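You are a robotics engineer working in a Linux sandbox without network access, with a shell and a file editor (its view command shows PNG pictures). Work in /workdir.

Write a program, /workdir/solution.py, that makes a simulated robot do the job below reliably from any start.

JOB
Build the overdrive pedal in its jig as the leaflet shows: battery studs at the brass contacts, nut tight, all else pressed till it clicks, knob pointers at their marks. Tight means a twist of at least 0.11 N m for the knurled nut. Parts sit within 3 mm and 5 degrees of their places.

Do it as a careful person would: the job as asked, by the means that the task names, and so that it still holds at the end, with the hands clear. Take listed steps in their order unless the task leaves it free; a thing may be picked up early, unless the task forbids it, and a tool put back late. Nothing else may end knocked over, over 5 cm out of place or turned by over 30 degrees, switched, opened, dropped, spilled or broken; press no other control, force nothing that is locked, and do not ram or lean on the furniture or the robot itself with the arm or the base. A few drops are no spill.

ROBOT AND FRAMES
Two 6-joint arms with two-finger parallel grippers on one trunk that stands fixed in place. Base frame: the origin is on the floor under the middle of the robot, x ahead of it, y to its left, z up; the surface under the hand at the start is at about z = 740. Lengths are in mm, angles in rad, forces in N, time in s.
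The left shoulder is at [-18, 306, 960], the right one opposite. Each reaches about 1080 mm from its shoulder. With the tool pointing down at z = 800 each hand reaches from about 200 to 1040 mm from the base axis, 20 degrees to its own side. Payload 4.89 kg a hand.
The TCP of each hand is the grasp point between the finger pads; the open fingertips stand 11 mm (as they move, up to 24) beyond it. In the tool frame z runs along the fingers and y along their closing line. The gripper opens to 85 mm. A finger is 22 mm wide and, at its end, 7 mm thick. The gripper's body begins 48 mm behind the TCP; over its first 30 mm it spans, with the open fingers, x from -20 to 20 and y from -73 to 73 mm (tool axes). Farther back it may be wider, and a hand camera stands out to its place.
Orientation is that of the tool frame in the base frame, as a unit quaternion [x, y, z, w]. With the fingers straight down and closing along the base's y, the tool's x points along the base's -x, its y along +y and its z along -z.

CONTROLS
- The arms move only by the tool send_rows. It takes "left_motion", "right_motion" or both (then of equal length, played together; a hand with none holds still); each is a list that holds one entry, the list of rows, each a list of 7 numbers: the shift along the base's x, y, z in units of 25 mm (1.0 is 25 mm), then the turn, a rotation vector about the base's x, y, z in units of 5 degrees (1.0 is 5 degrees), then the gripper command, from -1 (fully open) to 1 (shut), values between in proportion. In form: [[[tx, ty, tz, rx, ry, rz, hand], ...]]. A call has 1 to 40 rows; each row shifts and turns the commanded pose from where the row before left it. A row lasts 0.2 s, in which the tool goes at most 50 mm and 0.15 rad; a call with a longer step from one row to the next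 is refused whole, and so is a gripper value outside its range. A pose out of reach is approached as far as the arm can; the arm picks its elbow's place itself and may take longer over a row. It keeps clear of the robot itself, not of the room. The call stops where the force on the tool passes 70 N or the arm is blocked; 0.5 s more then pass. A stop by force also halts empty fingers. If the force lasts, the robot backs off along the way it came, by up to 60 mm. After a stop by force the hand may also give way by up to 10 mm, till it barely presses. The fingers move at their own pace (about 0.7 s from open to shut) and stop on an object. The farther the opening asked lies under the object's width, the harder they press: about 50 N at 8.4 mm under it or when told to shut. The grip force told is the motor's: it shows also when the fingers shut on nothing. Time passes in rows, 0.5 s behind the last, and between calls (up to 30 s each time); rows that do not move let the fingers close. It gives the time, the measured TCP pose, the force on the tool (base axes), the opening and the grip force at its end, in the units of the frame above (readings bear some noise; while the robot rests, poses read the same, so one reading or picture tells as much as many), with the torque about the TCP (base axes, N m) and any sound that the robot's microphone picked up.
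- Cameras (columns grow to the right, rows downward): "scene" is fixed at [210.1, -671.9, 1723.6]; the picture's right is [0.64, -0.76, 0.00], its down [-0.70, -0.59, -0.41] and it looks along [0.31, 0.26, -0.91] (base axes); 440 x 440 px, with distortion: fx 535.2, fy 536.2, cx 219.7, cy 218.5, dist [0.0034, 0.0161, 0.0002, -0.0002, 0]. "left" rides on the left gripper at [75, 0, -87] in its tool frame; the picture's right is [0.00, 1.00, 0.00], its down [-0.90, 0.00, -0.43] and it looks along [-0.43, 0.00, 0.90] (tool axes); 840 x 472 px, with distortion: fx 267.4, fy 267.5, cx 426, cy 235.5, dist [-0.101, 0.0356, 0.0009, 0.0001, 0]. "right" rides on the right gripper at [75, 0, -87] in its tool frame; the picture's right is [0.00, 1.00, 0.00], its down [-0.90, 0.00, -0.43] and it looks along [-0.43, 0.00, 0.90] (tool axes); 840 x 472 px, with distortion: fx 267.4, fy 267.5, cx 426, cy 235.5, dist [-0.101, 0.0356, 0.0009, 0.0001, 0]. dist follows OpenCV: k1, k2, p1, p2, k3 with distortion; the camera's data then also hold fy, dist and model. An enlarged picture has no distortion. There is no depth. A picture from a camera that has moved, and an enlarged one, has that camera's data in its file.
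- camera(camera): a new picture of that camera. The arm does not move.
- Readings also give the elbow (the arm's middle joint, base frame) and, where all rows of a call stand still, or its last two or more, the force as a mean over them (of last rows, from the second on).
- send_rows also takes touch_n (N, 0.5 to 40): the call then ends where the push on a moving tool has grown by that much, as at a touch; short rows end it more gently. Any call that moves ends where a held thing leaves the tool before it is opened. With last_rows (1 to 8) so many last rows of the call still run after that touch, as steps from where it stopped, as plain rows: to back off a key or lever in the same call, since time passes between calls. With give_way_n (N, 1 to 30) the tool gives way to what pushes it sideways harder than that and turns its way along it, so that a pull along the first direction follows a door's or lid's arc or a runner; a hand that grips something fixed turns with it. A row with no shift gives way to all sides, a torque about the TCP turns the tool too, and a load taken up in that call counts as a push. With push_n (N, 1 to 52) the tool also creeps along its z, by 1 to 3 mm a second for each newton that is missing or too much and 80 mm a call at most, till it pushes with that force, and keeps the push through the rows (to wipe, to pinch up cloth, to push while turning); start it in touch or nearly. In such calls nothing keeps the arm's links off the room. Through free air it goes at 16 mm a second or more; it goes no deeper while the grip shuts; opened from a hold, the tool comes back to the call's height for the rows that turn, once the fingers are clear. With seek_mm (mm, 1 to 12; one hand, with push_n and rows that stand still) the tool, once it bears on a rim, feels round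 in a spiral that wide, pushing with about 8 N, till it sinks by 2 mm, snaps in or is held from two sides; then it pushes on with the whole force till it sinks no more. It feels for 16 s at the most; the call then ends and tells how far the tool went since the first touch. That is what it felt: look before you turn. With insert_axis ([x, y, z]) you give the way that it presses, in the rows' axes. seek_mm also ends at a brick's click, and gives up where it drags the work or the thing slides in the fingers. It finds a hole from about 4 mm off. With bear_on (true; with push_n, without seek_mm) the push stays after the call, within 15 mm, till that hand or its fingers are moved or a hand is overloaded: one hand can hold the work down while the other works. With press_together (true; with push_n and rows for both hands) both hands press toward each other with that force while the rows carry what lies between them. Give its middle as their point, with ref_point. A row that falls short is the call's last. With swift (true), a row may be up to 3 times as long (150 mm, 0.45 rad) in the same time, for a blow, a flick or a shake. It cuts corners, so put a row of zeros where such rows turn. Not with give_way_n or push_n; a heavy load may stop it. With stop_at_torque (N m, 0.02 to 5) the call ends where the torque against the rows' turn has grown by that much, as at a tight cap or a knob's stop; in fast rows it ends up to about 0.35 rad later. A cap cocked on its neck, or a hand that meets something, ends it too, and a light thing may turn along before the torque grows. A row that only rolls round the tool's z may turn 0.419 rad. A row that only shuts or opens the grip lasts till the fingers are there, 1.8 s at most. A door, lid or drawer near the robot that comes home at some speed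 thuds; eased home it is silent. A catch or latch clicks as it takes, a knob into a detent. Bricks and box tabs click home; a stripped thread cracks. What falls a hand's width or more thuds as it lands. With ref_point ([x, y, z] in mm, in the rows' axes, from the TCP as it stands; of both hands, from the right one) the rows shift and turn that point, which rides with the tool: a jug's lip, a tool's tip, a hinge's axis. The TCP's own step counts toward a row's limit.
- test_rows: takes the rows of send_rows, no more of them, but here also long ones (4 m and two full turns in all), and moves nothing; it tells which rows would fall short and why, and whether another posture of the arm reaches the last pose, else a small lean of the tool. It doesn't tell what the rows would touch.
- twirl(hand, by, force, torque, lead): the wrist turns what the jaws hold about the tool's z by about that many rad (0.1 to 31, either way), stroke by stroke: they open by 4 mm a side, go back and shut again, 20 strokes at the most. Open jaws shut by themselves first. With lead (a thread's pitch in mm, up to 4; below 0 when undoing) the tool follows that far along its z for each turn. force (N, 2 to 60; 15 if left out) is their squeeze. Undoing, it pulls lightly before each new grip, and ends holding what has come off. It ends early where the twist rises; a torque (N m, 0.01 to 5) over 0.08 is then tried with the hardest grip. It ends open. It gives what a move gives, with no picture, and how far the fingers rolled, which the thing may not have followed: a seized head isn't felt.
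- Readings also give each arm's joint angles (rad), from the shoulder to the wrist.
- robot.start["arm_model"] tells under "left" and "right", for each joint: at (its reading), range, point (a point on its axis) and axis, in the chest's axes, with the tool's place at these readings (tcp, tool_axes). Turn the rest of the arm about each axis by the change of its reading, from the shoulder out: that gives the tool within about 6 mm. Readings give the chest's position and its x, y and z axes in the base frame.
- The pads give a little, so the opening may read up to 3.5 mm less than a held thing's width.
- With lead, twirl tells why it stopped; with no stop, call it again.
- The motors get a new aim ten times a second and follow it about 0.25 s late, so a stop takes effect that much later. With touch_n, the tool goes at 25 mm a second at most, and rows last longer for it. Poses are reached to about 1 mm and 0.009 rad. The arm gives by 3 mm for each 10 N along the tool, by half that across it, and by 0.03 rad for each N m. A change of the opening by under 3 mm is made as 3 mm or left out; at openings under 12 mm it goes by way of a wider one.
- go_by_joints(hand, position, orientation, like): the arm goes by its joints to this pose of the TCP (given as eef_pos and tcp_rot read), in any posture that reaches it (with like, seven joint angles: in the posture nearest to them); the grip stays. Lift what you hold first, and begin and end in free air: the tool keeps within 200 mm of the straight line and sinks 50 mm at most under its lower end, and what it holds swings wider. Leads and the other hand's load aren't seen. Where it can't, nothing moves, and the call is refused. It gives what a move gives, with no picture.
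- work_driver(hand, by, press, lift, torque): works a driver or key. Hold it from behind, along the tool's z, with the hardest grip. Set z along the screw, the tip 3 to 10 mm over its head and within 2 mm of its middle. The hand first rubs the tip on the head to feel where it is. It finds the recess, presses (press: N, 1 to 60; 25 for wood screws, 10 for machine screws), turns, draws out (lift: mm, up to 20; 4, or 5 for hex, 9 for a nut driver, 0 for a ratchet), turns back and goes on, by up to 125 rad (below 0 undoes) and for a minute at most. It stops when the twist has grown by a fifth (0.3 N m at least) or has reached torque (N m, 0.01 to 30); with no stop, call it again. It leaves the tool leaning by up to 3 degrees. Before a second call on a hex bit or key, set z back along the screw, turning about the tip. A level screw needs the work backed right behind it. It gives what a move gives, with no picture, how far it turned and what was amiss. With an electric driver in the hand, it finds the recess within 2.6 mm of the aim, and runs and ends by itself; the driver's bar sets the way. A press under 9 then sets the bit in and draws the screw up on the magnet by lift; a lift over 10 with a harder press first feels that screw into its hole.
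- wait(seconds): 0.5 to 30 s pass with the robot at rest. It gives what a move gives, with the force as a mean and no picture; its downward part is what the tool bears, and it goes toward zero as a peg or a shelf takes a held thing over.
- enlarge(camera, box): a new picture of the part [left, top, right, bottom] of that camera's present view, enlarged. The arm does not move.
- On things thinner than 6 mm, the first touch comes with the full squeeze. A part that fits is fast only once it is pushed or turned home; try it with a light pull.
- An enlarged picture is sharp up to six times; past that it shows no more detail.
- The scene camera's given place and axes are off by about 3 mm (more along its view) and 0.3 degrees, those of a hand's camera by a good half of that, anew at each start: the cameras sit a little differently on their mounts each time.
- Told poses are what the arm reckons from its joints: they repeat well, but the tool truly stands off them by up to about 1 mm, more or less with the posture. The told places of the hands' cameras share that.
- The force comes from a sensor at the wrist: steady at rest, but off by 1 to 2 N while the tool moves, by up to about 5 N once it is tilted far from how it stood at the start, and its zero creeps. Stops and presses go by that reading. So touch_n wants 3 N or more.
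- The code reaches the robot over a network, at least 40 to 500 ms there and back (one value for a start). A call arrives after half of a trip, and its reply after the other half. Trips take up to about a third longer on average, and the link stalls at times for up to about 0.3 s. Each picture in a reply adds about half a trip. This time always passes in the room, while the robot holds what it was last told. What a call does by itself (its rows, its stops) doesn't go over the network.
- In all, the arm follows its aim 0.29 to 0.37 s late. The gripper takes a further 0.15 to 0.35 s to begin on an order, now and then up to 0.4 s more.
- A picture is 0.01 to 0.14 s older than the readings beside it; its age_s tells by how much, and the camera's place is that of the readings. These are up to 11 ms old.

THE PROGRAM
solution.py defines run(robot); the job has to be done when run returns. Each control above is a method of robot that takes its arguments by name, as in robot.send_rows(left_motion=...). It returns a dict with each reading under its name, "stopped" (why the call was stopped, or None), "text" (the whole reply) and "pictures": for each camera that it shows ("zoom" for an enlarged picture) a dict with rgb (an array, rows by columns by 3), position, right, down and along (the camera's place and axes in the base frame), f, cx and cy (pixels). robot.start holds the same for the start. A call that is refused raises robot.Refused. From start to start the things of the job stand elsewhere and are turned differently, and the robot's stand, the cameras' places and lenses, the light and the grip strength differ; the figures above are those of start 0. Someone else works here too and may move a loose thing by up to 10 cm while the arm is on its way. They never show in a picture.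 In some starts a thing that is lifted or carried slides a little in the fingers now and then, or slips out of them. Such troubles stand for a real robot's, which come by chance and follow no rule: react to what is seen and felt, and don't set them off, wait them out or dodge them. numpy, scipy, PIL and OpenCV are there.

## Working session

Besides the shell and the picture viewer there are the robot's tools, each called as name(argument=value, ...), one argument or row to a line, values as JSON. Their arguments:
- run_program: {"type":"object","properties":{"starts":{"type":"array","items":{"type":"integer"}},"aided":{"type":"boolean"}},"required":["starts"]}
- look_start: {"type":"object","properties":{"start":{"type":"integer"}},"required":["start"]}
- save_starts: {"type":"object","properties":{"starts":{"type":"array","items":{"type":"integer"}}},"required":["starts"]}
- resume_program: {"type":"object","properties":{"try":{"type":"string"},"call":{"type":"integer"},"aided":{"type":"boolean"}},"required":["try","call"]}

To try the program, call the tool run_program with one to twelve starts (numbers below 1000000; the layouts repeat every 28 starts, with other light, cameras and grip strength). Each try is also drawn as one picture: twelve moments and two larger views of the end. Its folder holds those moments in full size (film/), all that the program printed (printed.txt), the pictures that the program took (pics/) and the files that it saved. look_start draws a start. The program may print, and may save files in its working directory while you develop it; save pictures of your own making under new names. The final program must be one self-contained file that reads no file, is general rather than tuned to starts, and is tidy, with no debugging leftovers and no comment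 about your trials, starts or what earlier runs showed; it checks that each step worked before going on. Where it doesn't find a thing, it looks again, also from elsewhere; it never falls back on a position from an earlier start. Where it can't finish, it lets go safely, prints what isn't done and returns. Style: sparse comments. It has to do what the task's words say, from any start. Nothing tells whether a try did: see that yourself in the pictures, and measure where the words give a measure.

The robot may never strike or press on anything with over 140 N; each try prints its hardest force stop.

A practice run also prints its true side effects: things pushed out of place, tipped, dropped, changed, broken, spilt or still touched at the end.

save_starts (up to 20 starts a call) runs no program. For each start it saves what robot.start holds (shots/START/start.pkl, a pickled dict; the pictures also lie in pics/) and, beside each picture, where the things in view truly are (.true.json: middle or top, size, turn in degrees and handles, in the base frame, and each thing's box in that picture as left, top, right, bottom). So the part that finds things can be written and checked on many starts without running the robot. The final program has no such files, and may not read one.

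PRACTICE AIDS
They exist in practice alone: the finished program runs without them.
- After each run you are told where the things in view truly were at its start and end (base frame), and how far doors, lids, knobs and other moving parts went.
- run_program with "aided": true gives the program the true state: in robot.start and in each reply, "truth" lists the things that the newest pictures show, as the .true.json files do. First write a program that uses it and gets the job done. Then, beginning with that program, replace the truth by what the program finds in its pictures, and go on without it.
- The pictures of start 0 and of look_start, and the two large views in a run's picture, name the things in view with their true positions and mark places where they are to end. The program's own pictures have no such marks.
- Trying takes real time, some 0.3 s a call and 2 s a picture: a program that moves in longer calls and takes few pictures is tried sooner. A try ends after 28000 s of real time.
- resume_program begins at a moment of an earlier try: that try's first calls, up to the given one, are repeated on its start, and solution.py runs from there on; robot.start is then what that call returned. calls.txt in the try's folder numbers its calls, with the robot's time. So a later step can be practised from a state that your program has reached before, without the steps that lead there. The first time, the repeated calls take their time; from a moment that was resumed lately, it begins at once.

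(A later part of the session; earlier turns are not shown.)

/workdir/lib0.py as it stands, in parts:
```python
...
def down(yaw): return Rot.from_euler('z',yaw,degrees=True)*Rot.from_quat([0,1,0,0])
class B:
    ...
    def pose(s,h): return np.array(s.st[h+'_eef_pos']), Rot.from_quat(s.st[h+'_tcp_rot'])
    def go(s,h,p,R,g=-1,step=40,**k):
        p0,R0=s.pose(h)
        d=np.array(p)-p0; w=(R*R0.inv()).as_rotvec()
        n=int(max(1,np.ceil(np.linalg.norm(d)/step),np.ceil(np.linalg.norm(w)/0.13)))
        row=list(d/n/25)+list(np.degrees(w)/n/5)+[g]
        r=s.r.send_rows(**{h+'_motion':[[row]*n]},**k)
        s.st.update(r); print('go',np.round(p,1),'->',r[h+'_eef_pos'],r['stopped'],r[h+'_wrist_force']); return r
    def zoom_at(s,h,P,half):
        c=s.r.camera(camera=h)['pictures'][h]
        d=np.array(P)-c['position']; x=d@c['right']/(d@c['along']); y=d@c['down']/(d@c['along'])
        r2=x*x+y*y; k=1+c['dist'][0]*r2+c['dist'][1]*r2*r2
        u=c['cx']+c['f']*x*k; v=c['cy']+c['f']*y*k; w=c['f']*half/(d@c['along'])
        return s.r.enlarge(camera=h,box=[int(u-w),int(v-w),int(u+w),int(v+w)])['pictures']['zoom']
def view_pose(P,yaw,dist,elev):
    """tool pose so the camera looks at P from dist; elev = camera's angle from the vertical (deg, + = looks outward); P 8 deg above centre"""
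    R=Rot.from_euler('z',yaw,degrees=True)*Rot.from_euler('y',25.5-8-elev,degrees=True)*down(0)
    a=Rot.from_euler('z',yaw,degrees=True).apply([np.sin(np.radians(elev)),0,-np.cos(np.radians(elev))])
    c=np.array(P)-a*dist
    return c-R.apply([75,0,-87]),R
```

run_program(
  starts=[7],
  aided=true,
)

```text
start 7: the program crashed; ended at 68 s after 64 calls; force stops 0; side effects: none; picture: runs/005_start7/film.png
truly, at the start (base frame, mm): block battery middle [444.0, -220.0, 759.0], turned 81.0 degrees; circuit board middle [348.0, -330.0, 772.0], turned 1.0 degrees; amplifier chip middle [517.0, -401.0, 755.0], turned -166.0 degrees; pedal cover middle [493.0, -637.0, 765.0], turned -67.0 degrees; knurled nut middle [358.0, -694.0, 755.0], turned -84.0 degrees; foot switch cap middle [544.0, -773.0, 757.0], turned -83.0 degrees; red knob middle [484.0, -738.0, 759.0], turned 178.0 degrees; yellow knob middle [460.0, -810.0, 759.0], turned 61.0 degrees; blue knob middle [552.0, -731.0, 759.0], turned -125.0 degrees; pedal base plate middle [466.0, -521.0, 760.0], turned -90.0 degrees; pedal kit board middle [446.0, -521.0, 749.0], turned -90.0 degrees; yellow kids t-shirt middle [662.0, -73.0, 767.0], its own corners (two of the hem, then the upper outer ends) [[593.0, -57.0, 741.0], [728.0, 37.0, 747.0], [739.0, -99.0, 742.0], [660.0, -86.0, 741.0]], the middle of its top edge [724.0, -101.0, 746.0], 20% lying open; pedal leaflet middle [753.0, -534.0, 873.0], turned -82.0 degrees
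truly, at the end (base frame, mm): block battery middle [444.0, -220.0, 759.0], turned 81.0 degrees; circuit board middle [348.0, -330.0, 772.0], turned 1.0 degrees; amplifier chip middle [517.0, -401.0, 755.0], turned -166.0 degrees; pedal cover middle [493.0, -637.0, 765.0], turned -67.0 degrees; knurled nut middle [358.0, -694.0, 755.0], turned -84.0 degrees; foot switch cap middle [544.0, -773.0, 757.0], turned -83.0 degrees; red knob middle [484.0, -738.0, 759.0], turned 178.0 degrees; yellow knob middle [460.0, -810.0, 759.0], turned 61.0 degrees; blue knob middle [552.0, -731.0, 759.0], turned -125.0 degrees; yellow kids t-shirt middle [662.0, -73.0, 767.0], its own corners (two of the hem, then the upper outer ends) [[593.0, -57.0, 741.0], [728.0, 37.0, 747.0], [739.0, -99.0, 742.0], [660.0, -86.0, 741.0]], the middle of its top edge [724.0, -101.0, 746.0], 20% lying open; pedal base plate middle [466.0, -521.0, 760.0], turned -90.0 degrees; pedal kit board middle [446.0, -521.0, 749.0], turned -90.0 degrees; pedal leaflet middle [753.0, -534.0, 873.0], turned -82.0 degrees
go [ 450  250 1050] -> [449.5, 250.5, 1050.3] None [0.1, 0.0, 0.4]
go [ 511.4 -521.   854.5] -> [511.0, -520.6, 854.8] None [0.3, -0.2, 0.4]
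go [ 410.1 -521.   880.1] -> [410.3, -521.4, 880.0] None [-0.3, 0.4, 0.2]
go [ 466.  -576.9  880.1] -> [465.8, -577.9, 879.7] None [-0.5, 0.1, -0.4]
go [ 466.  -465.1  880.1] -> [467.8, -544.8, 879.5] None [0.0, -0.8, 0.2]
go [ 393.4 -330.   866.5] -> [393.3, -330.9, 866.0] None [0.3, -1.7, 0.2]
go [ 292.1 -330.   892.1] -> [322.3, -330.5, 884.3] None [0.1, 0.4, 0.2]
go [ 348.  -385.9  892.1] -> [322.0, -331.6, 884.2] None [0.4, 0.1, 0.1]
go [ 348.  -274.1  892.1] -> [348.5, -274.5, 892.3] None [0.0, -0.5, 1.4]
go [ 538.4 -637.   859.5] -> [538.4, -637.2, 859.6] None [-0.1, 0.2, 0.5]
go [ 437.1 -637.   885.1] -> [437.2, -636.9, 885.0] None [-0.1, 0.0, -0.7]
go [ 493.  -692.9  885.1] -> [493.2, -692.5, 884.8] None [-0.5, 0.5, -0.4]
go [ 493.  -581.1  885.1] -> [494.6, -666.9, 885.1] None [-0.2, -0.4, 0.4]
go [ 562.4 -401.   849.5] -> [562.7, -400.2, 848.9] None [0.3, -1.5, 0.9]
go [ 461.1 -401.   875.1] -> [461.2, -401.2, 875.2] None [-0.2, 0.5, 0.0]
go [ 517.  -456.9  875.1] -> [516.7, -456.7, 875.5] None [-1.2, 0.5, -0.7]
go [ 517.  -345.1  875.1] -> [517.7, -413.4, 874.9] None [0.2, -0.8, 0.1]
go [ 489.4 -220.   853.5] -> [488.8, -219.1, 852.9] None [0.6, -0.7, 0.8]
go [ 388.1 -220.   879.1] -> [387.9, -220.0, 878.7] None [-0.2, 0.3, -0.3]
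go [ 444.  -275.9  879.1] -> [444.1, -275.8, 878.7] None [-0.2, 0.4, -0.6]
go [ 444.  -164.1  879.1] -> [444.2, -215.8, 878.3] None [0.0, -0.7, 1.1]
go [ 403.4 -694.   849.5] -> [444.2, -215.8, 878.4] None [0.4, -0.5, 1.1]
Traceback (most recent call last):
  File "solution.py", line 12, in run
    b.zoom_at('right',P,half)
    ~~~~~~~~~^^^^^^^^^^^^^^^^
  File "/workdir/lib0.py", line 19, in zoom_at
    return s.r.enlarge(camera=h,box=[int(u-w),int(v-w),int(u+w),int(v+w)])['pictures']['zoom']
           ~~~~~~~~~~~^^^^^^^^^^^^^^^^^^^^^^^^^^^^^^^^^^^^^^^^^^^^^^^^^^^^
Refused: 846 is not a number from 0 to 840
```

```bash
cd /workdir; ls runs/005_start7/pics/*zoom.png | tr '\n' ' '; cat > mont.py <<'E'
import sys,cv2,numpy as np
# mont.py out cols scale [flags: r=rot180 c=centre crop g=gamma] files...
out,cols,sc=sys.argv[1],int(sys.argv[2]),float(sys.argv[3]); fs=sys.argv[4:]
fl=''
if '.' not in fs[0]: fl=fs[0]; fs=fs[1:]
ims=[]
for f in fs:
    im=cv2.imread(f)
    if 'r' in fl: im=cv2.rotate(im,cv2.ROTATE_180)
    if 'c' in fl: w=im.shape[1]; im=im[:,w//2-270:w//2+270]
    if 'g' in fl: im=(255*(im/255.)**0.65).astype(np.uint8)
    im=cv2.resize(im,None,fx=sc,fy=sc,interpolation=cv2.INTER_AREA if sc<1 else cv2.INTER_CUBIC)
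    cv2.putText(im,f.split('/')[-1][:-4],(3,14),0,0.5,(0,255,255),1)
    ims.append(im)
H=max(i.shape[0] for i in ims);W=max(i.shape[1] for i in ims)
ims=[cv2.copyMakeBorder(i,0,H-i.shape[0]+2,0,W-i.shape[1]+2,0) for i in ims]
while len(ims)%cols: ims.append(np.zeros_like(ims[0]))
cv2.imwrite(out,np.vstack([np.hstack(ims[i:i+cols]) for i in range(0,len(ims),cols)]))
E
python3 mont.py tmp/a.png 3 1 cg $(ls runs/005_start7/pics/*zoom.png | sed -n '1,3p;5,6p;8,11p');python3 mont.py tmp/b.png 3 0.8 cg $(ls runs/005_start7/pics/*zoom.png | sed -n '13,15p;17,19p')
```

```text
runs/005_start7/pics/004_zoom.png runs/005_start7/pics/008_zoom.png runs/005_start7/pics/011_zoom.png runs/005_start7/pics/015_zoom.png runs/005_start7/pics/019_zoom.png runs/005_start7/pics/022_zoom.png runs/005_start7/pics/025_zoom.png runs/005_start7/pics/029_zoom.png runs/005_start7/pics/032_zoom.png runs/005_start7/pics/036_zoom.png runs/005_start7/pics/039_zoom.png runs/005_start7/pics/043_zoom.png runs/005_start7/pics/046_zoom.png runs/005_start7/pics/050_zoom.png runs/005_start7/pics/053_zoom.png runs/005_start7/pics/057_zoom.png runs/005_start7/pics/061_zoom.png runs/005_start7/pics/064_zoom.png runs/005_start7/pics/068_zoom.png runs/005_start7/pics/071_zoom.png 
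```

View /workdir/tmp/a.png

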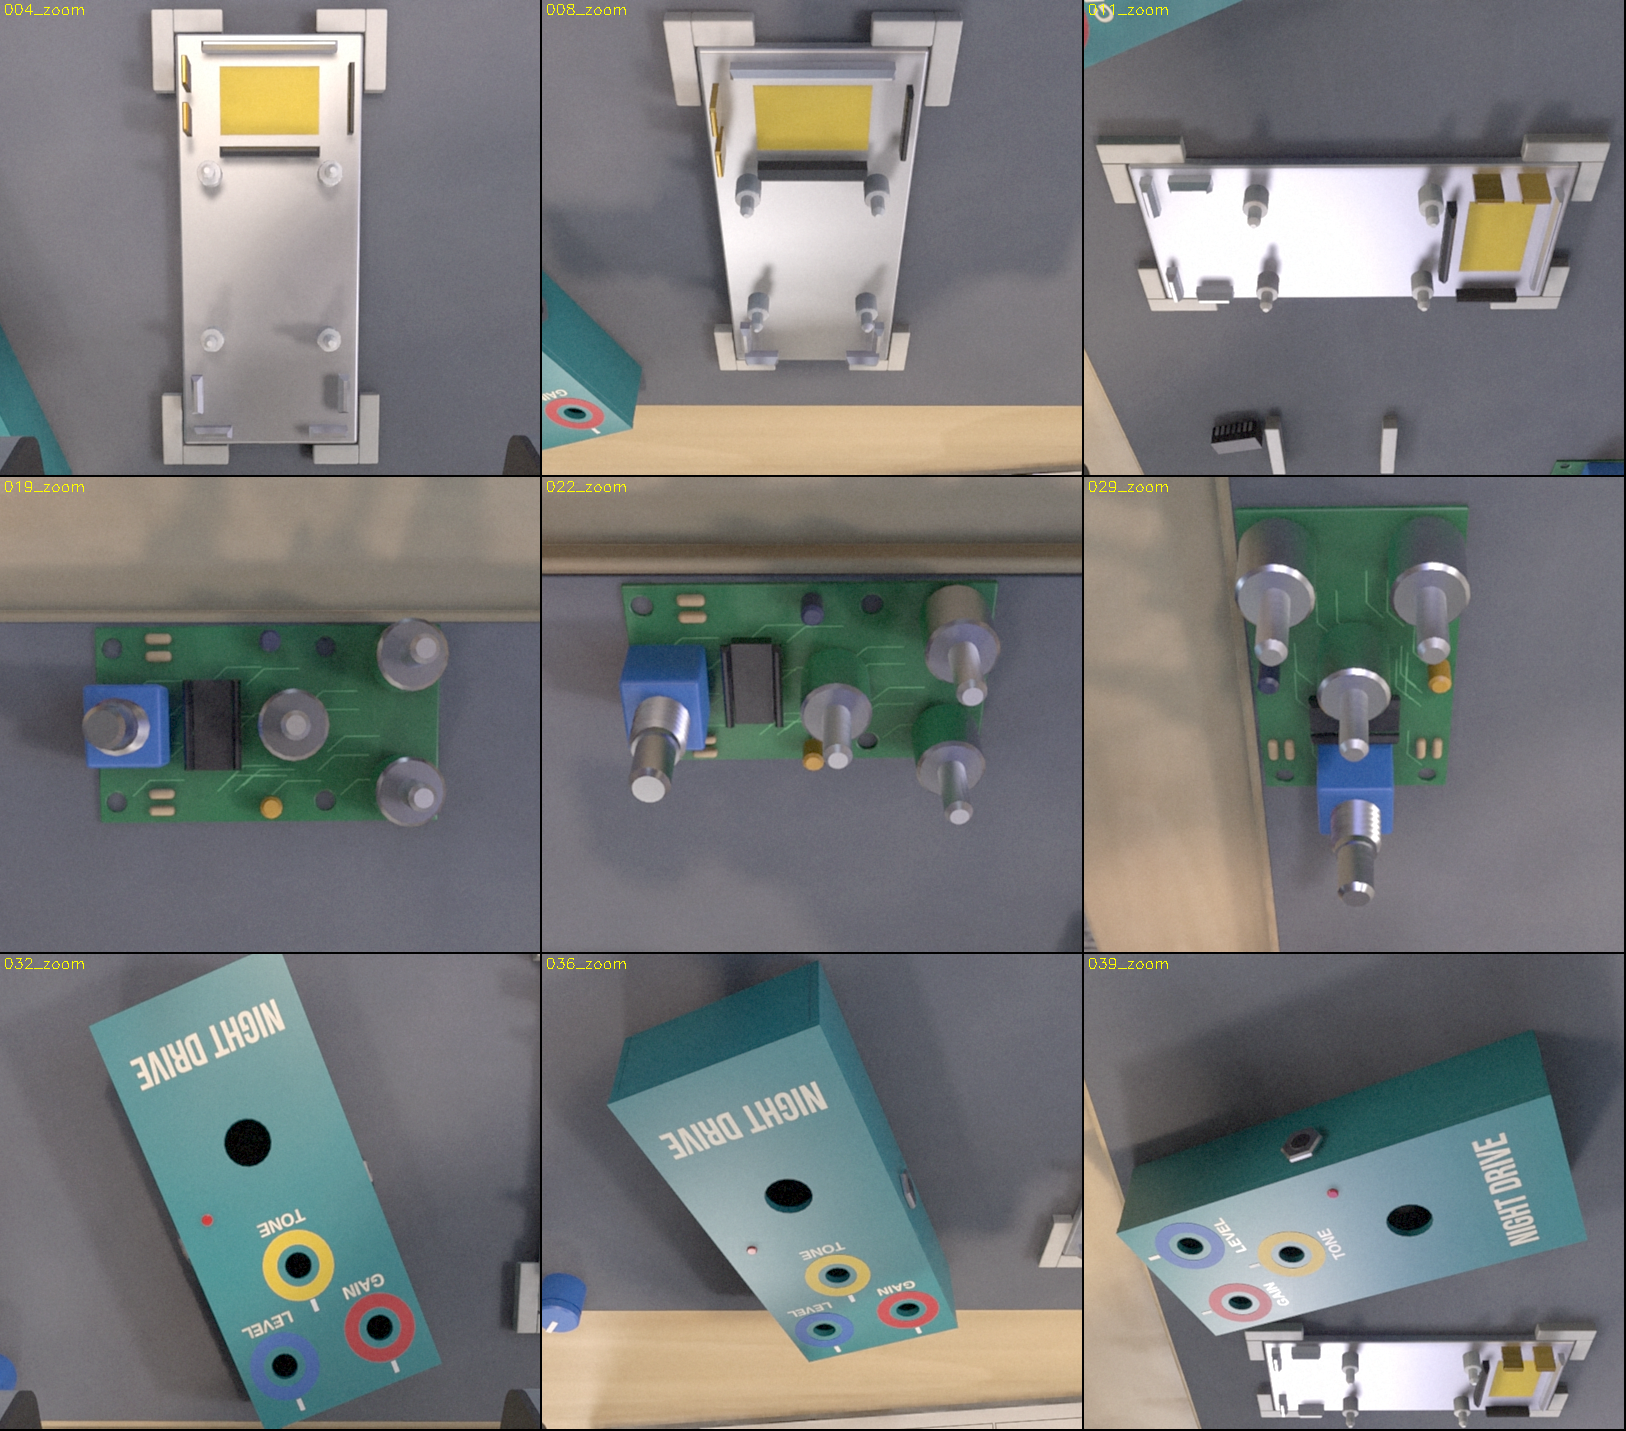

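View /workdir/tmp/b.png

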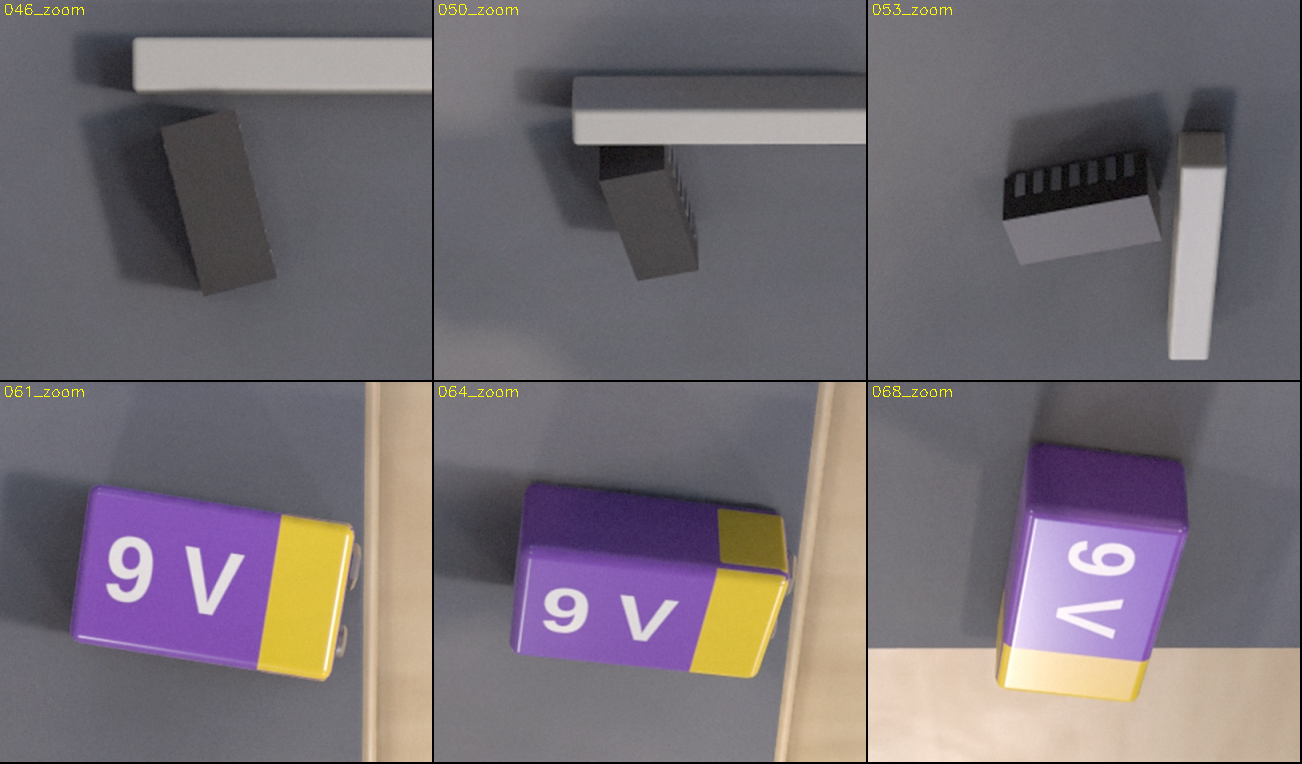

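```bash
cd /workdir; cat > solution.py <<'E'
import sys; sys.path.insert(0,'/workdir')
from lib0 import *
def run(robot):
    b=B(robot)
    T={t['name']:t for t in robot.start['truth']}
    p,R=b.pose('left'); b.go('left',[450,250,1050],R)
    for n,half in [('knurled nut',20),('foot switch cap',18),('yellow knob',15),('blue knob',15)]:
        P=np.array(T[n]['centre'])
        for yaw,el in ((0,0),(0,45),(-80,45)):
            p,R=view_pose(P,yaw,200 if el==0 else 230,el)
            b.go('right',p,R)
            b.zoom_at('right',P,half)
    if T['blue knob']['tilt']!=90: return
    b.go('right',[480,-600,850],down(0))
    def rows(d,n=1,**k):
        r=robot.send_rows(right_motion=[[list(np.array(d[:3])/25/n)+list(np.array(d[3:6])/5/n)+[d[6]]]*n],**k); b.st.update(r)
        print(d,n,r['t'],r['right_eef_pos'],r['right_tcp_rot'],r['right_joint angles'],r['right_wrist_force'],r['right_grip_width'],r['stopped']); return r
    for i in range(2): rows([0,0,0,0,0,0,-1])
    for i in range(4): rows([0.2,0,0,0,0,0,-1])
    for i in range(4): rows([0,0.3,0,0,0,0,-1])
    for i in range(3): rows([0,-0.5,0,0,0,0,-1])
    for i in range(3): rows([0,0,0,0,0,0.3,-1])
    for g in (-1,-0.5,0,0.4,0.6,0.8,1):
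        rows([0,0,0,0,0,0,g],3)
        p,R=b.pose('right')
        b.go('right',[480,-600,780],down(0),g)
        r=rows([0,0,-25,0,0,0,g],25,touch_n=4)
        b.go('right',[480,-600,800],down(0),g)
    print(r['text'])
E
```

```text
(no output)
```

run_program(
  starts=[0,8],
  aided=true,
)

```text
start 0: the program ran to its end; ended at 113 s after 82 calls; force stops 0; side effects: none; picture: runs/006_start0/film.png
truly, at the start (base frame, mm): block battery middle [463.0, -104.0, 759.0], turned -81.0 degrees; circuit board middle [387.0, -255.0, 772.0], turned -102.0 degrees; amplifier chip middle [387.0, -319.0, 755.0], turned -177.0 degrees; pedal cover middle [391.0, -409.0, 765.0], turned -165.0 degrees; knurled nut middle [469.0, -572.0, 755.0], turned -180.0 degrees; foot switch cap middle [597.0, -733.0, 757.0], turned 104.0 degrees; red knob middle [566.0, -641.0, 759.0], turned 105.0 degrees; yellow knob middle [533.0, -724.0, 759.0], turned -20.0 degrees; blue knob middle [643.0, -629.0, 748.0], turned 94.0 degrees; yellow kids t-shirt middle [712.0, 27.0, 767.0], its own corners (two of the hem, then the upper outer ends) [[643.0, 43.0, 741.0], [778.0, 137.0, 747.0], [788.0, 1.0, 742.0], [710.0, 14.0, 741.0]], the middle of its top edge [774.0, -1.0, 746.0], 20% lying open; pedal base plate middle [516.0, -421.0, 760.0], turned -90.0 degrees; pedal kit board middle [496.0, -421.0, 749.0], turned -90.0 degrees
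truly, at the end (base frame, mm): block battery middle [463.0, -104.0, 759.0], turned -81.0 degrees; circuit board middle [387.0, -255.0, 772.0], turned -102.0 degrees; amplifier chip middle [387.0, -319.0, 755.0], turned -177.0 degrees; pedal cover middle [391.0, -409.0, 765.0], turned -165.0 degrees; knurled nut middle [510.0, -650.0, 755.0], turned -177.0 degrees; foot switch cap middle [597.0, -733.0, 757.0], turned 104.0 degrees; red knob middle [566.0, -641.0, 759.0], turned 105.0 degrees; yellow knob middle [533.0, -724.0, 759.0], turned -20.0 degrees; blue knob middle [643.0, -629.0, 748.0], turned 94.0 degrees; pedal base plate middle [516.0, -421.0, 760.0], turned -90.0 degrees; pedal kit board middle [496.0, -421.0, 749.0], turned -90.0 degrees; pedal leaflet middle [784.0, -488.0, 873.0], turned -95.0 degrees; yellow kids t-shirt middle [712.0, 27.0, 767.0], its own corners (two of the hem, then the upper outer ends) [[643.0, 43.0, 741.0], [778.0, 137.0, 747.0], [788.0, 1.0, 742.0], [710.0, 14.0, 741.0]], the middle of its top edge [774.0, -1.0, 746.0], 20% lying open
.6] 25 99.6 [479.7, -599.8, 774.8] [-0.004, 1.0, 0.001, 0.0] [-0.703, 0.349, 0.0, 2.285, 2.634, 1.569, -0.71] [0.4, -0.1, 1.0] 17.2 stopped in row 8 (right hand): the force on the tool changed by as much as was asked; the commanded pose now lies on the row's line, as far along as the tool got
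go [ 480 -600  800] -> [480.2, -600.4, 799.6] None [0.3, -0.3, 0.6]
[0, 0, 0, 0, 0, 0, 0.8] 3 102.6 [480.3, -600.4, 799.7] [0.001, 1.0, 0.001, 0.001] [-0.703, 0.284, 0.0, 2.269, 2.553, 1.569, -0.703] [0.1, -0.4, 0.2] 8.2 None
go [ 480 -600  780] -> [479.5, -599.9, 780.0] None [0.2, -0.1, 0.4]
[0, 0, -25, 0, 0, 0, 0.8] 25 106.0 [479.5, -599.9, 774.7] [0.0, 1.0, 0.001, 0.0] [-0.703, 0.349, 0.0, 2.285, 2.634, 1.569, -0.703] [0.4, -0.3, 1.0] 8.2 stopped in row 8 (right hand): the force on the tool changed by as much as was asked; the commanded pose now lies on the row's line, as far along as the tool got
go [ 480 -600  800] -> [480.9, -599.9, 799.7] None [-0.3, -0.1, 0.6]
[0, 0, 0, 0, 0, 0, 1] 3 108.9 [480.3, -599.0, 799.8] [0.001, 1.0, 0.001, 0.001] [-0.702, 0.284, 0.0, 2.269, 2.553, 1.569, -0.702] [0.1, -0.1, 0.0] 0.0 None
go [ 480 -600  780] -> [479.4, -600.7, 779.8] None [0.9, 0.1, 0.4]
[0, 0, -25, 0, 0, 0, 1] 25 112.3 [479.7, -601.1, 774.5] [0.001, 1.0, -0.002, -0.003] [-0.702, 0.353, 0.0, 2.281, 2.63, 1.578, -0.7] [0.4, -0.2, 1.0] 0.0 stopped in row 8 (right hand): the force on the tool changed by as much as was asked; the commanded pose now lies on the row's line, as far along as the tool got
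go [ 480 -600  800] -> [480.2, -599.9, 799.8] None [0.5, 0.0, 0.3]
t: 112.3
left_eef_pos: [449.7, 249.5, 1050.5]
left_tcp_rot: [0.0, 1.0, 0.0, 0.0]
left_wrist_force: [0.1, -0.5, -0.2]
left_moment: [0.06, 0.02, 0.0]
left_grip_width: 85.1
left_finger_force: 0.1
left_joint angles: [0.093, -0.187, 0.0, 1.977, 1.791, 1.571, 0.093]
left_elbow: [-19.0, 419.9, 1378.1]
right_eef_pos: [479.7, -601.1, 774.5]
right_tcp_rot: [0.001, 1.0, -0.002, -0.003]
right_wrist_force: [0.4, -0.2, 1.0]
right_moment: [0.03, 0.01, 0.02]
right_grip_width: 0.0
right_finger_force: 40.0
right_joint angles: [-0.702, 0.353, 0.0, 2.281, 2.63, 1.578, -0.7]
right_elbow: [176.0, -509.0, 1358.9]
right joints allow a turn about the tool's z of: [3.665, -2.269]
chest position: [-0.1, 0.1, 960.0]
chest axes: [[1.0, 0.0, 0.0], [0.0, 1.0, 0.0], [0.0, 0.0, 1.0]]
stopped in row 8 (right hand): the force on the tool changed by as much as was asked; the commanded pose now lies on the row's line, as far along as the tool got

start 8: the program ran to its end; ended at 51 s after 37 calls; force stops 0; side effects: none; picture: runs/006_start8/film.png
truly, at the start (base frame, mm): block battery middle [534.0, -264.0, 759.0], turned 81.0 degrees; circuit board middle [475.0, -393.0, 777.0], turned -154.0 degrees; amplifier chip middle [455.0, -570.0, 755.0], turned 155.0 degrees; pedal cover middle [535.0, -646.0, 765.0], turned -98.0 degrees; knurled nut middle [415.0, -675.0, 755.0], turned -33.0 degrees; foot switch cap middle [463.0, -879.0, 746.0], turned -128.0 degrees; red knob middle [547.0, -717.0, 759.0], turned 94.0 degrees; yellow knob middle [519.0, -834.0, 759.0], turned -53.0 degrees; blue knob middle [599.0, -758.0, 759.0], turned -112.0 degrees; yellow kids t-shirt middle [712.0, -73.0, 767.0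], its own corners (two of the hem, then the upper outer ends) [[643.0, -57.0, 741.0], [778.0, 37.0, 747.0], [789.0, -99.0, 742.0], [710.0, -86.0, 741.0]], the middle of its top edge [774.0, -101.0, 746.0], 20% lying open; pedal base plate middle [516.0, -521.0, 760.0], turned -90.0 degrees; pedal kit board middle [496.0, -521.0, 749.0], turned -90.0 degrees; pedal leaflet middle [791.0, -494.0, 873.0], turned -76.0 degrees
truly, at the end (base frame, mm): block battery middle [534.0, -264.0, 759.0], turned 81.0 degrees; circuit board middle [475.0, -393.0, 777.0], turned -154.0 degrees; amplifier chip middle [455.0, -570.0, 755.0], turned 155.0 degrees; pedal cover middle [535.0, -646.0, 765.0], turned -98.0 degrees; knurled nut middle [415.0, -675.0, 755.0], turned -33.0 degrees; foot switch cap middle [463.0, -879.0, 746.0], turned -128.0 degrees; red knob middle [547.0, -717.0, 759.0], turned 94.0 degrees; yellow knob middle [519.0, -834.0, 759.0], turned -53.0 degrees; blue knob middle [599.0, -758.0, 759.0], turned -112.0 degrees; pedal base plate middle [516.0, -521.0, 760.0], turned -90.0 degrees; pedal kit board middle [496.0, -521.0, 749.0], turned -90.0 degrees; pedal leaflet middle [791.0, -494.0, 873.0], turned -76.0 degrees
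go [ 450  250 1050] -> [449.9, 249.6, 1050.1] None [0.0, -0.5, 0.4]
go [ 460.4 -675.   849.5] -> [460.0, -675.5, 848.9] None [-1.0, -0.9, 2.0]
go [ 359.1 -675.   875.1] -> [359.6, -674.4, 874.4] None [0.6, 0.8, -2.8]
go [ 405.3 -619.9  875.1] -> [405.5, -619.4, 876.7] None [1.6, 1.7, -2.3]
go [ 508.4 -879.   840.5] -> [508.3, -879.5, 839.6] None [0.3, -0.2, 1.8]
go [ 407.1 -879.   866.1] -> [407.1, -878.8, 866.8] None [0.3, 0.6, -2.6]
go [ 453.3 -823.9  866.1] -> [453.0, -823.8, 865.3] None [2.0, 1.7, -2.0]
go [ 564.4 -834.   853.5] -> [565.2, -834.4, 853.7] None [-0.7, -0.1, 1.1]
go [ 463.1 -834.   879.1] -> [462.7, -833.6, 879.6] None [0.7, 0.8, -2.8]
go [ 509.3 -778.9  879.1] -> [509.1, -778.5, 878.8] None [1.7, 1.2, -2.3]
go [ 644.4 -758.   853.5] -> [643.6, -757.5, 854.5] None [-0.6, -0.5, 1.3]
go [ 543.1 -758.   879.1] -> [542.8, -758.3, 878.8] None [0.9, 0.0, -2.8]
go [ 589.3 -702.9  879.1] -> [589.6, -703.5, 878.6] None [1.6, 1.0, -2.2]
```

```bash
cd /workdir; sed -n '14,57p' runs/006_start0/printed.txt | cut -c1-190; python3 mont.py tmp/a.png 6 0.55 cg $(ls runs/006_start0/pics/*zoom.png | sed -n '4,12p') $(ls runs/006_start8/pics/*zoom.png | sed -n '1,9p')
```

```text
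go [ 480 -600  850] -> [480.4, -599.3, 848.6] None [0.5, -0.4, 0.6]
[0, 0, 0, 0, 0, 0, -1] 1 48.6 [480.5, -599.4, 848.5] [0.0, 1.0, 0.002, -0.001] [-0.702, 0.169, 0.0, 2.227, 2.393, 1.569, -0.702] [0.7, -0.5, 0.6] 85.1 None
[0, 0, 0, 0, 0, 0, -1] 1 49.7 [480.5, -599.4, 848.5] [0.0, 1.0, 0.002, 0.0] [-0.702, 0.169, 0.0, 2.227, 2.393, 1.569, -0.702] [0.5, -0.2, 0.7] 85.1 None
[0.2, 0, 0, 0, 0, 0, -1] 1 50.7 [480.5, -599.4, 848.5] [0.0, 1.0, 0.002, 0.0] [-0.702, 0.169, 0.0, 2.227, 2.393, 1.569, -0.702] [0.5, -0.3, 0.8] 85.1 None
[0.2, 0, 0, 0, 0, 0, -1] 1 51.8 [480.5, -599.4, 848.5] [0.0, 1.0, 0.002, 0.0] [-0.702, 0.169, 0.0, 2.227, 2.393, 1.569, -0.702] [0.4, -0.4, 0.8] 85.1 None
[0.2, 0, 0, 0, 0, 0, -1] 1 52.9 [481.4, -599.3, 848.4] [0.0, 1.0, 0.002, -0.001] [-0.7, 0.171, 0.0, 2.224, 2.393, 1.569, -0.7] [0.3, -0.1, 0.6] 85.1 None
[0.2, 0, 0, 0, 0, 0, -1] 1 54.0 [481.3, -599.4, 848.5] [0.0, 1.0, 0.002, 0.0] [-0.702, 0.171, 0.0, 2.225, 2.393, 1.569, -0.7] [0.3, -0.1, 0.7] 85.1 None
[0, 0.3, 0, 0, 0, 0, -1] 1 55.1 [481.3, -599.4, 848.5] [0.0, 1.0, 0.002, 0.0] [-0.702, 0.171, 0.0, 2.225, 2.393, 1.569, -0.7] [0.4, 0.0, 0.9] 85.1 None
[0, 0.3, 0, 0, 0, 0, -1] 1 56.1 [481.3, -599.4, 848.5] [0.0, 1.0, 0.002, 0.0] [-0.702, 0.171, 0.0, 2.225, 2.393, 1.569, -0.7] [0.2, 0.0, 1.0] 85.1 None
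[0, 0.3, 0, 0, 0, 0, -1] 1 57.2 [481.3, -598.3, 848.6] [0.0, 1.0, 0.002, 0.0] [-0.698, 0.171, 0.0, 2.225, 2.393, 1.569, -0.698] [0.1, -0.1, 0.8] 85.1 None
[0, 0.3, 0, 0, 0, 0, -1] 1 58.3 [481.3, -598.5, 848.6] [0.0, 1.0, 0.002, 0.0] [-0.7, 0.171, 0.0, 2.225, 2.393, 1.569, -0.698] [0.3, -0.1, 0.8] 85.1 None
[0, -0.5, 0, 0, 0, 0, -1] 1 59.4 [481.3, -598.5, 848.6] [0.0, 1.0, 0.002, 0.0] [-0.7, 0.171, 0.0, 2.225, 2.393, 1.569, -0.698] [0.0, 0.0, 0.6] 85.1 None
[0, -0.5, 0, 0, 0, 0, -1] 1 60.4 [481.3, -598.5, 848.6] [0.0, 1.0, 0.002, 0.0] [-0.7, 0.171, 0.0, 2.225, 2.393, 1.569, -0.698] [0.2, -0.1, 0.8] 85.1 None
[0, -0.5, 0, 0, 0, 0, -1] 1 61.5 [481.2, -600.1, 848.8] [0.0, 1.0, 0.002, 0.0] [-0.702, 0.171, 0.0, 2.224, 2.393, 1.569, -0.702] [0.3, -0.1, 0.9] 85.1 None
[0, 0, 0, 0, 0, 0.3, -1] 1 62.6 [481.2, -600.1, 848.8] [-0.004, 1.0, 0.002, 0.0] [-0.702, 0.171, 0.0, 2.224, 2.393, 1.569, -0.71] [0.5, -0.2, 0.7] 85.1 None
[0, 0, 0, 0, 0, 0.3, -1] 1 63.7 [481.2, -600.1, 848.8] [-0.004, 1.0, 0.002, 0.0] [-0.702, 0.171, 0.0, 2.224, 2.393, 1.569, -0.71] [0.4, -0.3, 0.7] 85.1 None
[0, 0, 0, 0, 0, 0.3, -1] 1 64.8 [481.2, -600.1, 848.8] [-0.009, 1.0, 0.002, -0.001] [-0.702, 0.171, 0.0, 2.224, 2.393, 1.569, -0.719] [0.5, 0.0, 0.6] 85.1 None
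[0, 0, 0, 0, 0, 0, -1] 3 66.2 [481.2, -600.1, 848.8] [-0.009, 1.0, 0.002, 0.0] [-0.702, 0.171, 0.0, 2.224, 2.393, 1.569, -0.719] [0.7, 0.0, 0.6] 85.1 None
go [ 480 -600  780] -> [480.1, -599.2, 779.6] None [0.3, -0.2, 0.5]
[0, 0, -25, 0, 0, 0, -1] 25 72.5 [480.3, -600.0, 761.9] [0.001, 1.0, -0.003, 0.0] [-0.7, 0.387, 0.0, 2.288, 2.677, 1.576, -0.698] [0.3, -0.4, 1.1] 85.1 stopped in row 22 (right hand): the fo
go [ 480 -600  800] -> [479.9, -599.4, 800.0] None [0.2, -0.1, 0.8]
[0, 0, 0, 0, 0, 0, -0.5] 3 75.5 [479.9, -599.6, 799.9] [0.001, 1.0, 0.001, 0.001] [-0.703, 0.284, 0.0, 2.271, 2.553, 1.569, -0.702] [0.4, -0.2, 0.4] 64.4 None
go [ 480 -600  780] -> [480.0, -599.5, 780.3] None [0.4, -0.4, 0.7]
[0, 0, -25, 0, 0, 0, -0.5] 25 80.0 [480.4, -599.8, 768.5] [0.001, 1.0, 0.001, 0.001] [-0.703, 0.368, 0.0, 2.285, 2.653, 1.569, -0.702] [0.8, 0.4, 0.8] 64.4 stopped in row 14 (right hand): th
go [ 480 -600  800] -> [479.4, -599.8, 800.2] None [0.3, 0.0, 0.0]
[0, 0, 0, 0, 0, 0, 0] 3 83.0 [479.5, -599.9, 800.2] [-0.004, 1.0, -0.003, -0.003] [-0.7, 0.283, 0.0, 2.269, 2.55, 1.578, -0.707] [0.0, -0.2, -0.1] 42.2 None
go [ 480 -600  780] -> [479.7, -600.0, 779.3] None [0.6, -0.3, 0.6]
[0, 0, -25, 0, 0, 0, 0] 25 86.8 [479.8, -600.4, 772.6] [0.001, 1.0, 0.001, 0.001] [-0.705, 0.356, 0.0, 2.283, 2.639, 1.569, -0.703] [0.8, -0.2, 1.1] 41.9 stopped in row 10 (right hand): the 
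go [ 480 -600  800] -> [480.3, -599.5, 799.8] None [0.3, 0.0, 0.4]
[0, 0, 0, 0, 0, 0, 0.4] 3 89.8 [480.4, -599.6, 799.7] [0.001, 1.0, 0.001, 0.001] [-0.702, 0.284, 0.0, 2.269, 2.555, 1.569, -0.702] [0.3, -0.1, 0.1] 25.1 None
go [ 480 -600  780] -> [479.8, -600.1, 780.3] None [0.6, 0.0, 0.3]
[0, 0, -25, 0, 0, 0, 0.4] 25 93.2 [479.7, -599.8, 774.6] [0.001, 1.0, 0.001, 0.001] [-0.703, 0.351, 0.0, 2.285, 2.635, 1.569, -0.703] [0.3, -0.3, 1.3] 25.1 stopped in row 8 (right hand): the
go [ 480 -600  800] -> [480.0, -600.2, 799.9] None [0.4, -0.3, 0.2]
[0, 0, 0, 0, 0, 0, 0.6] 3 96.2 [480.3, -600.5, 800.1] [0.001, 1.0, -0.002, -0.003] [-0.7, 0.286, 0.0, 2.265, 2.55, 1.578, -0.698] [0.7, -0.4, 0.5] 17.2 None
go [ 480 -600  780] -> [479.7, -599.9, 779.6] None [0.5, -0.5, 0.3]
[0, 0, -25, 0, 0, 0, 0.6] 25 99.6 [479.7, -599.8, 774.8] [-0.004, 1.0, 0.001, 0.0] [-0.703, 0.349, 0.0, 2.285, 2.634, 1.569, -0.71] [0.4, -0.1, 1.0] 17.2 stopped in row 8 (right hand): the f
go [ 480 -600  800] -> [480.2, -600.4, 799.6] None [0.3, -0.3, 0.6]
[0, 0, 0, 0, 0, 0, 0.8] 3 102.6 [480.3, -600.4, 799.7] [0.001, 1.0, 0.001, 0.001] [-0.703, 0.284, 0.0, 2.269, 2.553, 1.569, -0.703] [0.1, -0.4, 0.2] 8.2 None
go [ 480 -600  780] -> [479.5, -599.9, 780.0] None [0.2, -0.1, 0.4]
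[0, 0, -25, 0, 0, 0, 0.8] 25 106.0 [479.5, -599.9, 774.7] [0.0, 1.0, 0.001, 0.0] [-0.703, 0.349, 0.0, 2.285, 2.634, 1.569, -0.703] [0.4, -0.3, 1.0] 8.2 stopped in row 8 (right hand): the for
go [ 480 -600  800] -> [480.9, -599.9, 799.7] None [-0.3, -0.1, 0.6]
[0, 0, 0, 0, 0, 0, 1] 3 108.9 [480.3, -599.0, 799.8] [0.001, 1.0, 0.001, 0.001] [-0.702, 0.284, 0.0, 2.269, 2.553, 1.569, -0.702] [0.1, -0.1, 0.0] 0.0 None
go [ 480 -600  780] -> [479.4, -600.7, 779.8] None [0.9, 0.1, 0.4]
[0, 0, -25, 0, 0, 0, 1] 25 112.3 [479.7, -601.1, 774.5] [0.001, 1.0, -0.002, -0.003] [-0.702, 0.353, 0.0, 2.281, 2.63, 1.578, -0.7] [0.4, -0.2, 1.0] 0.0 stopped in row 8 (right hand): the fo
```

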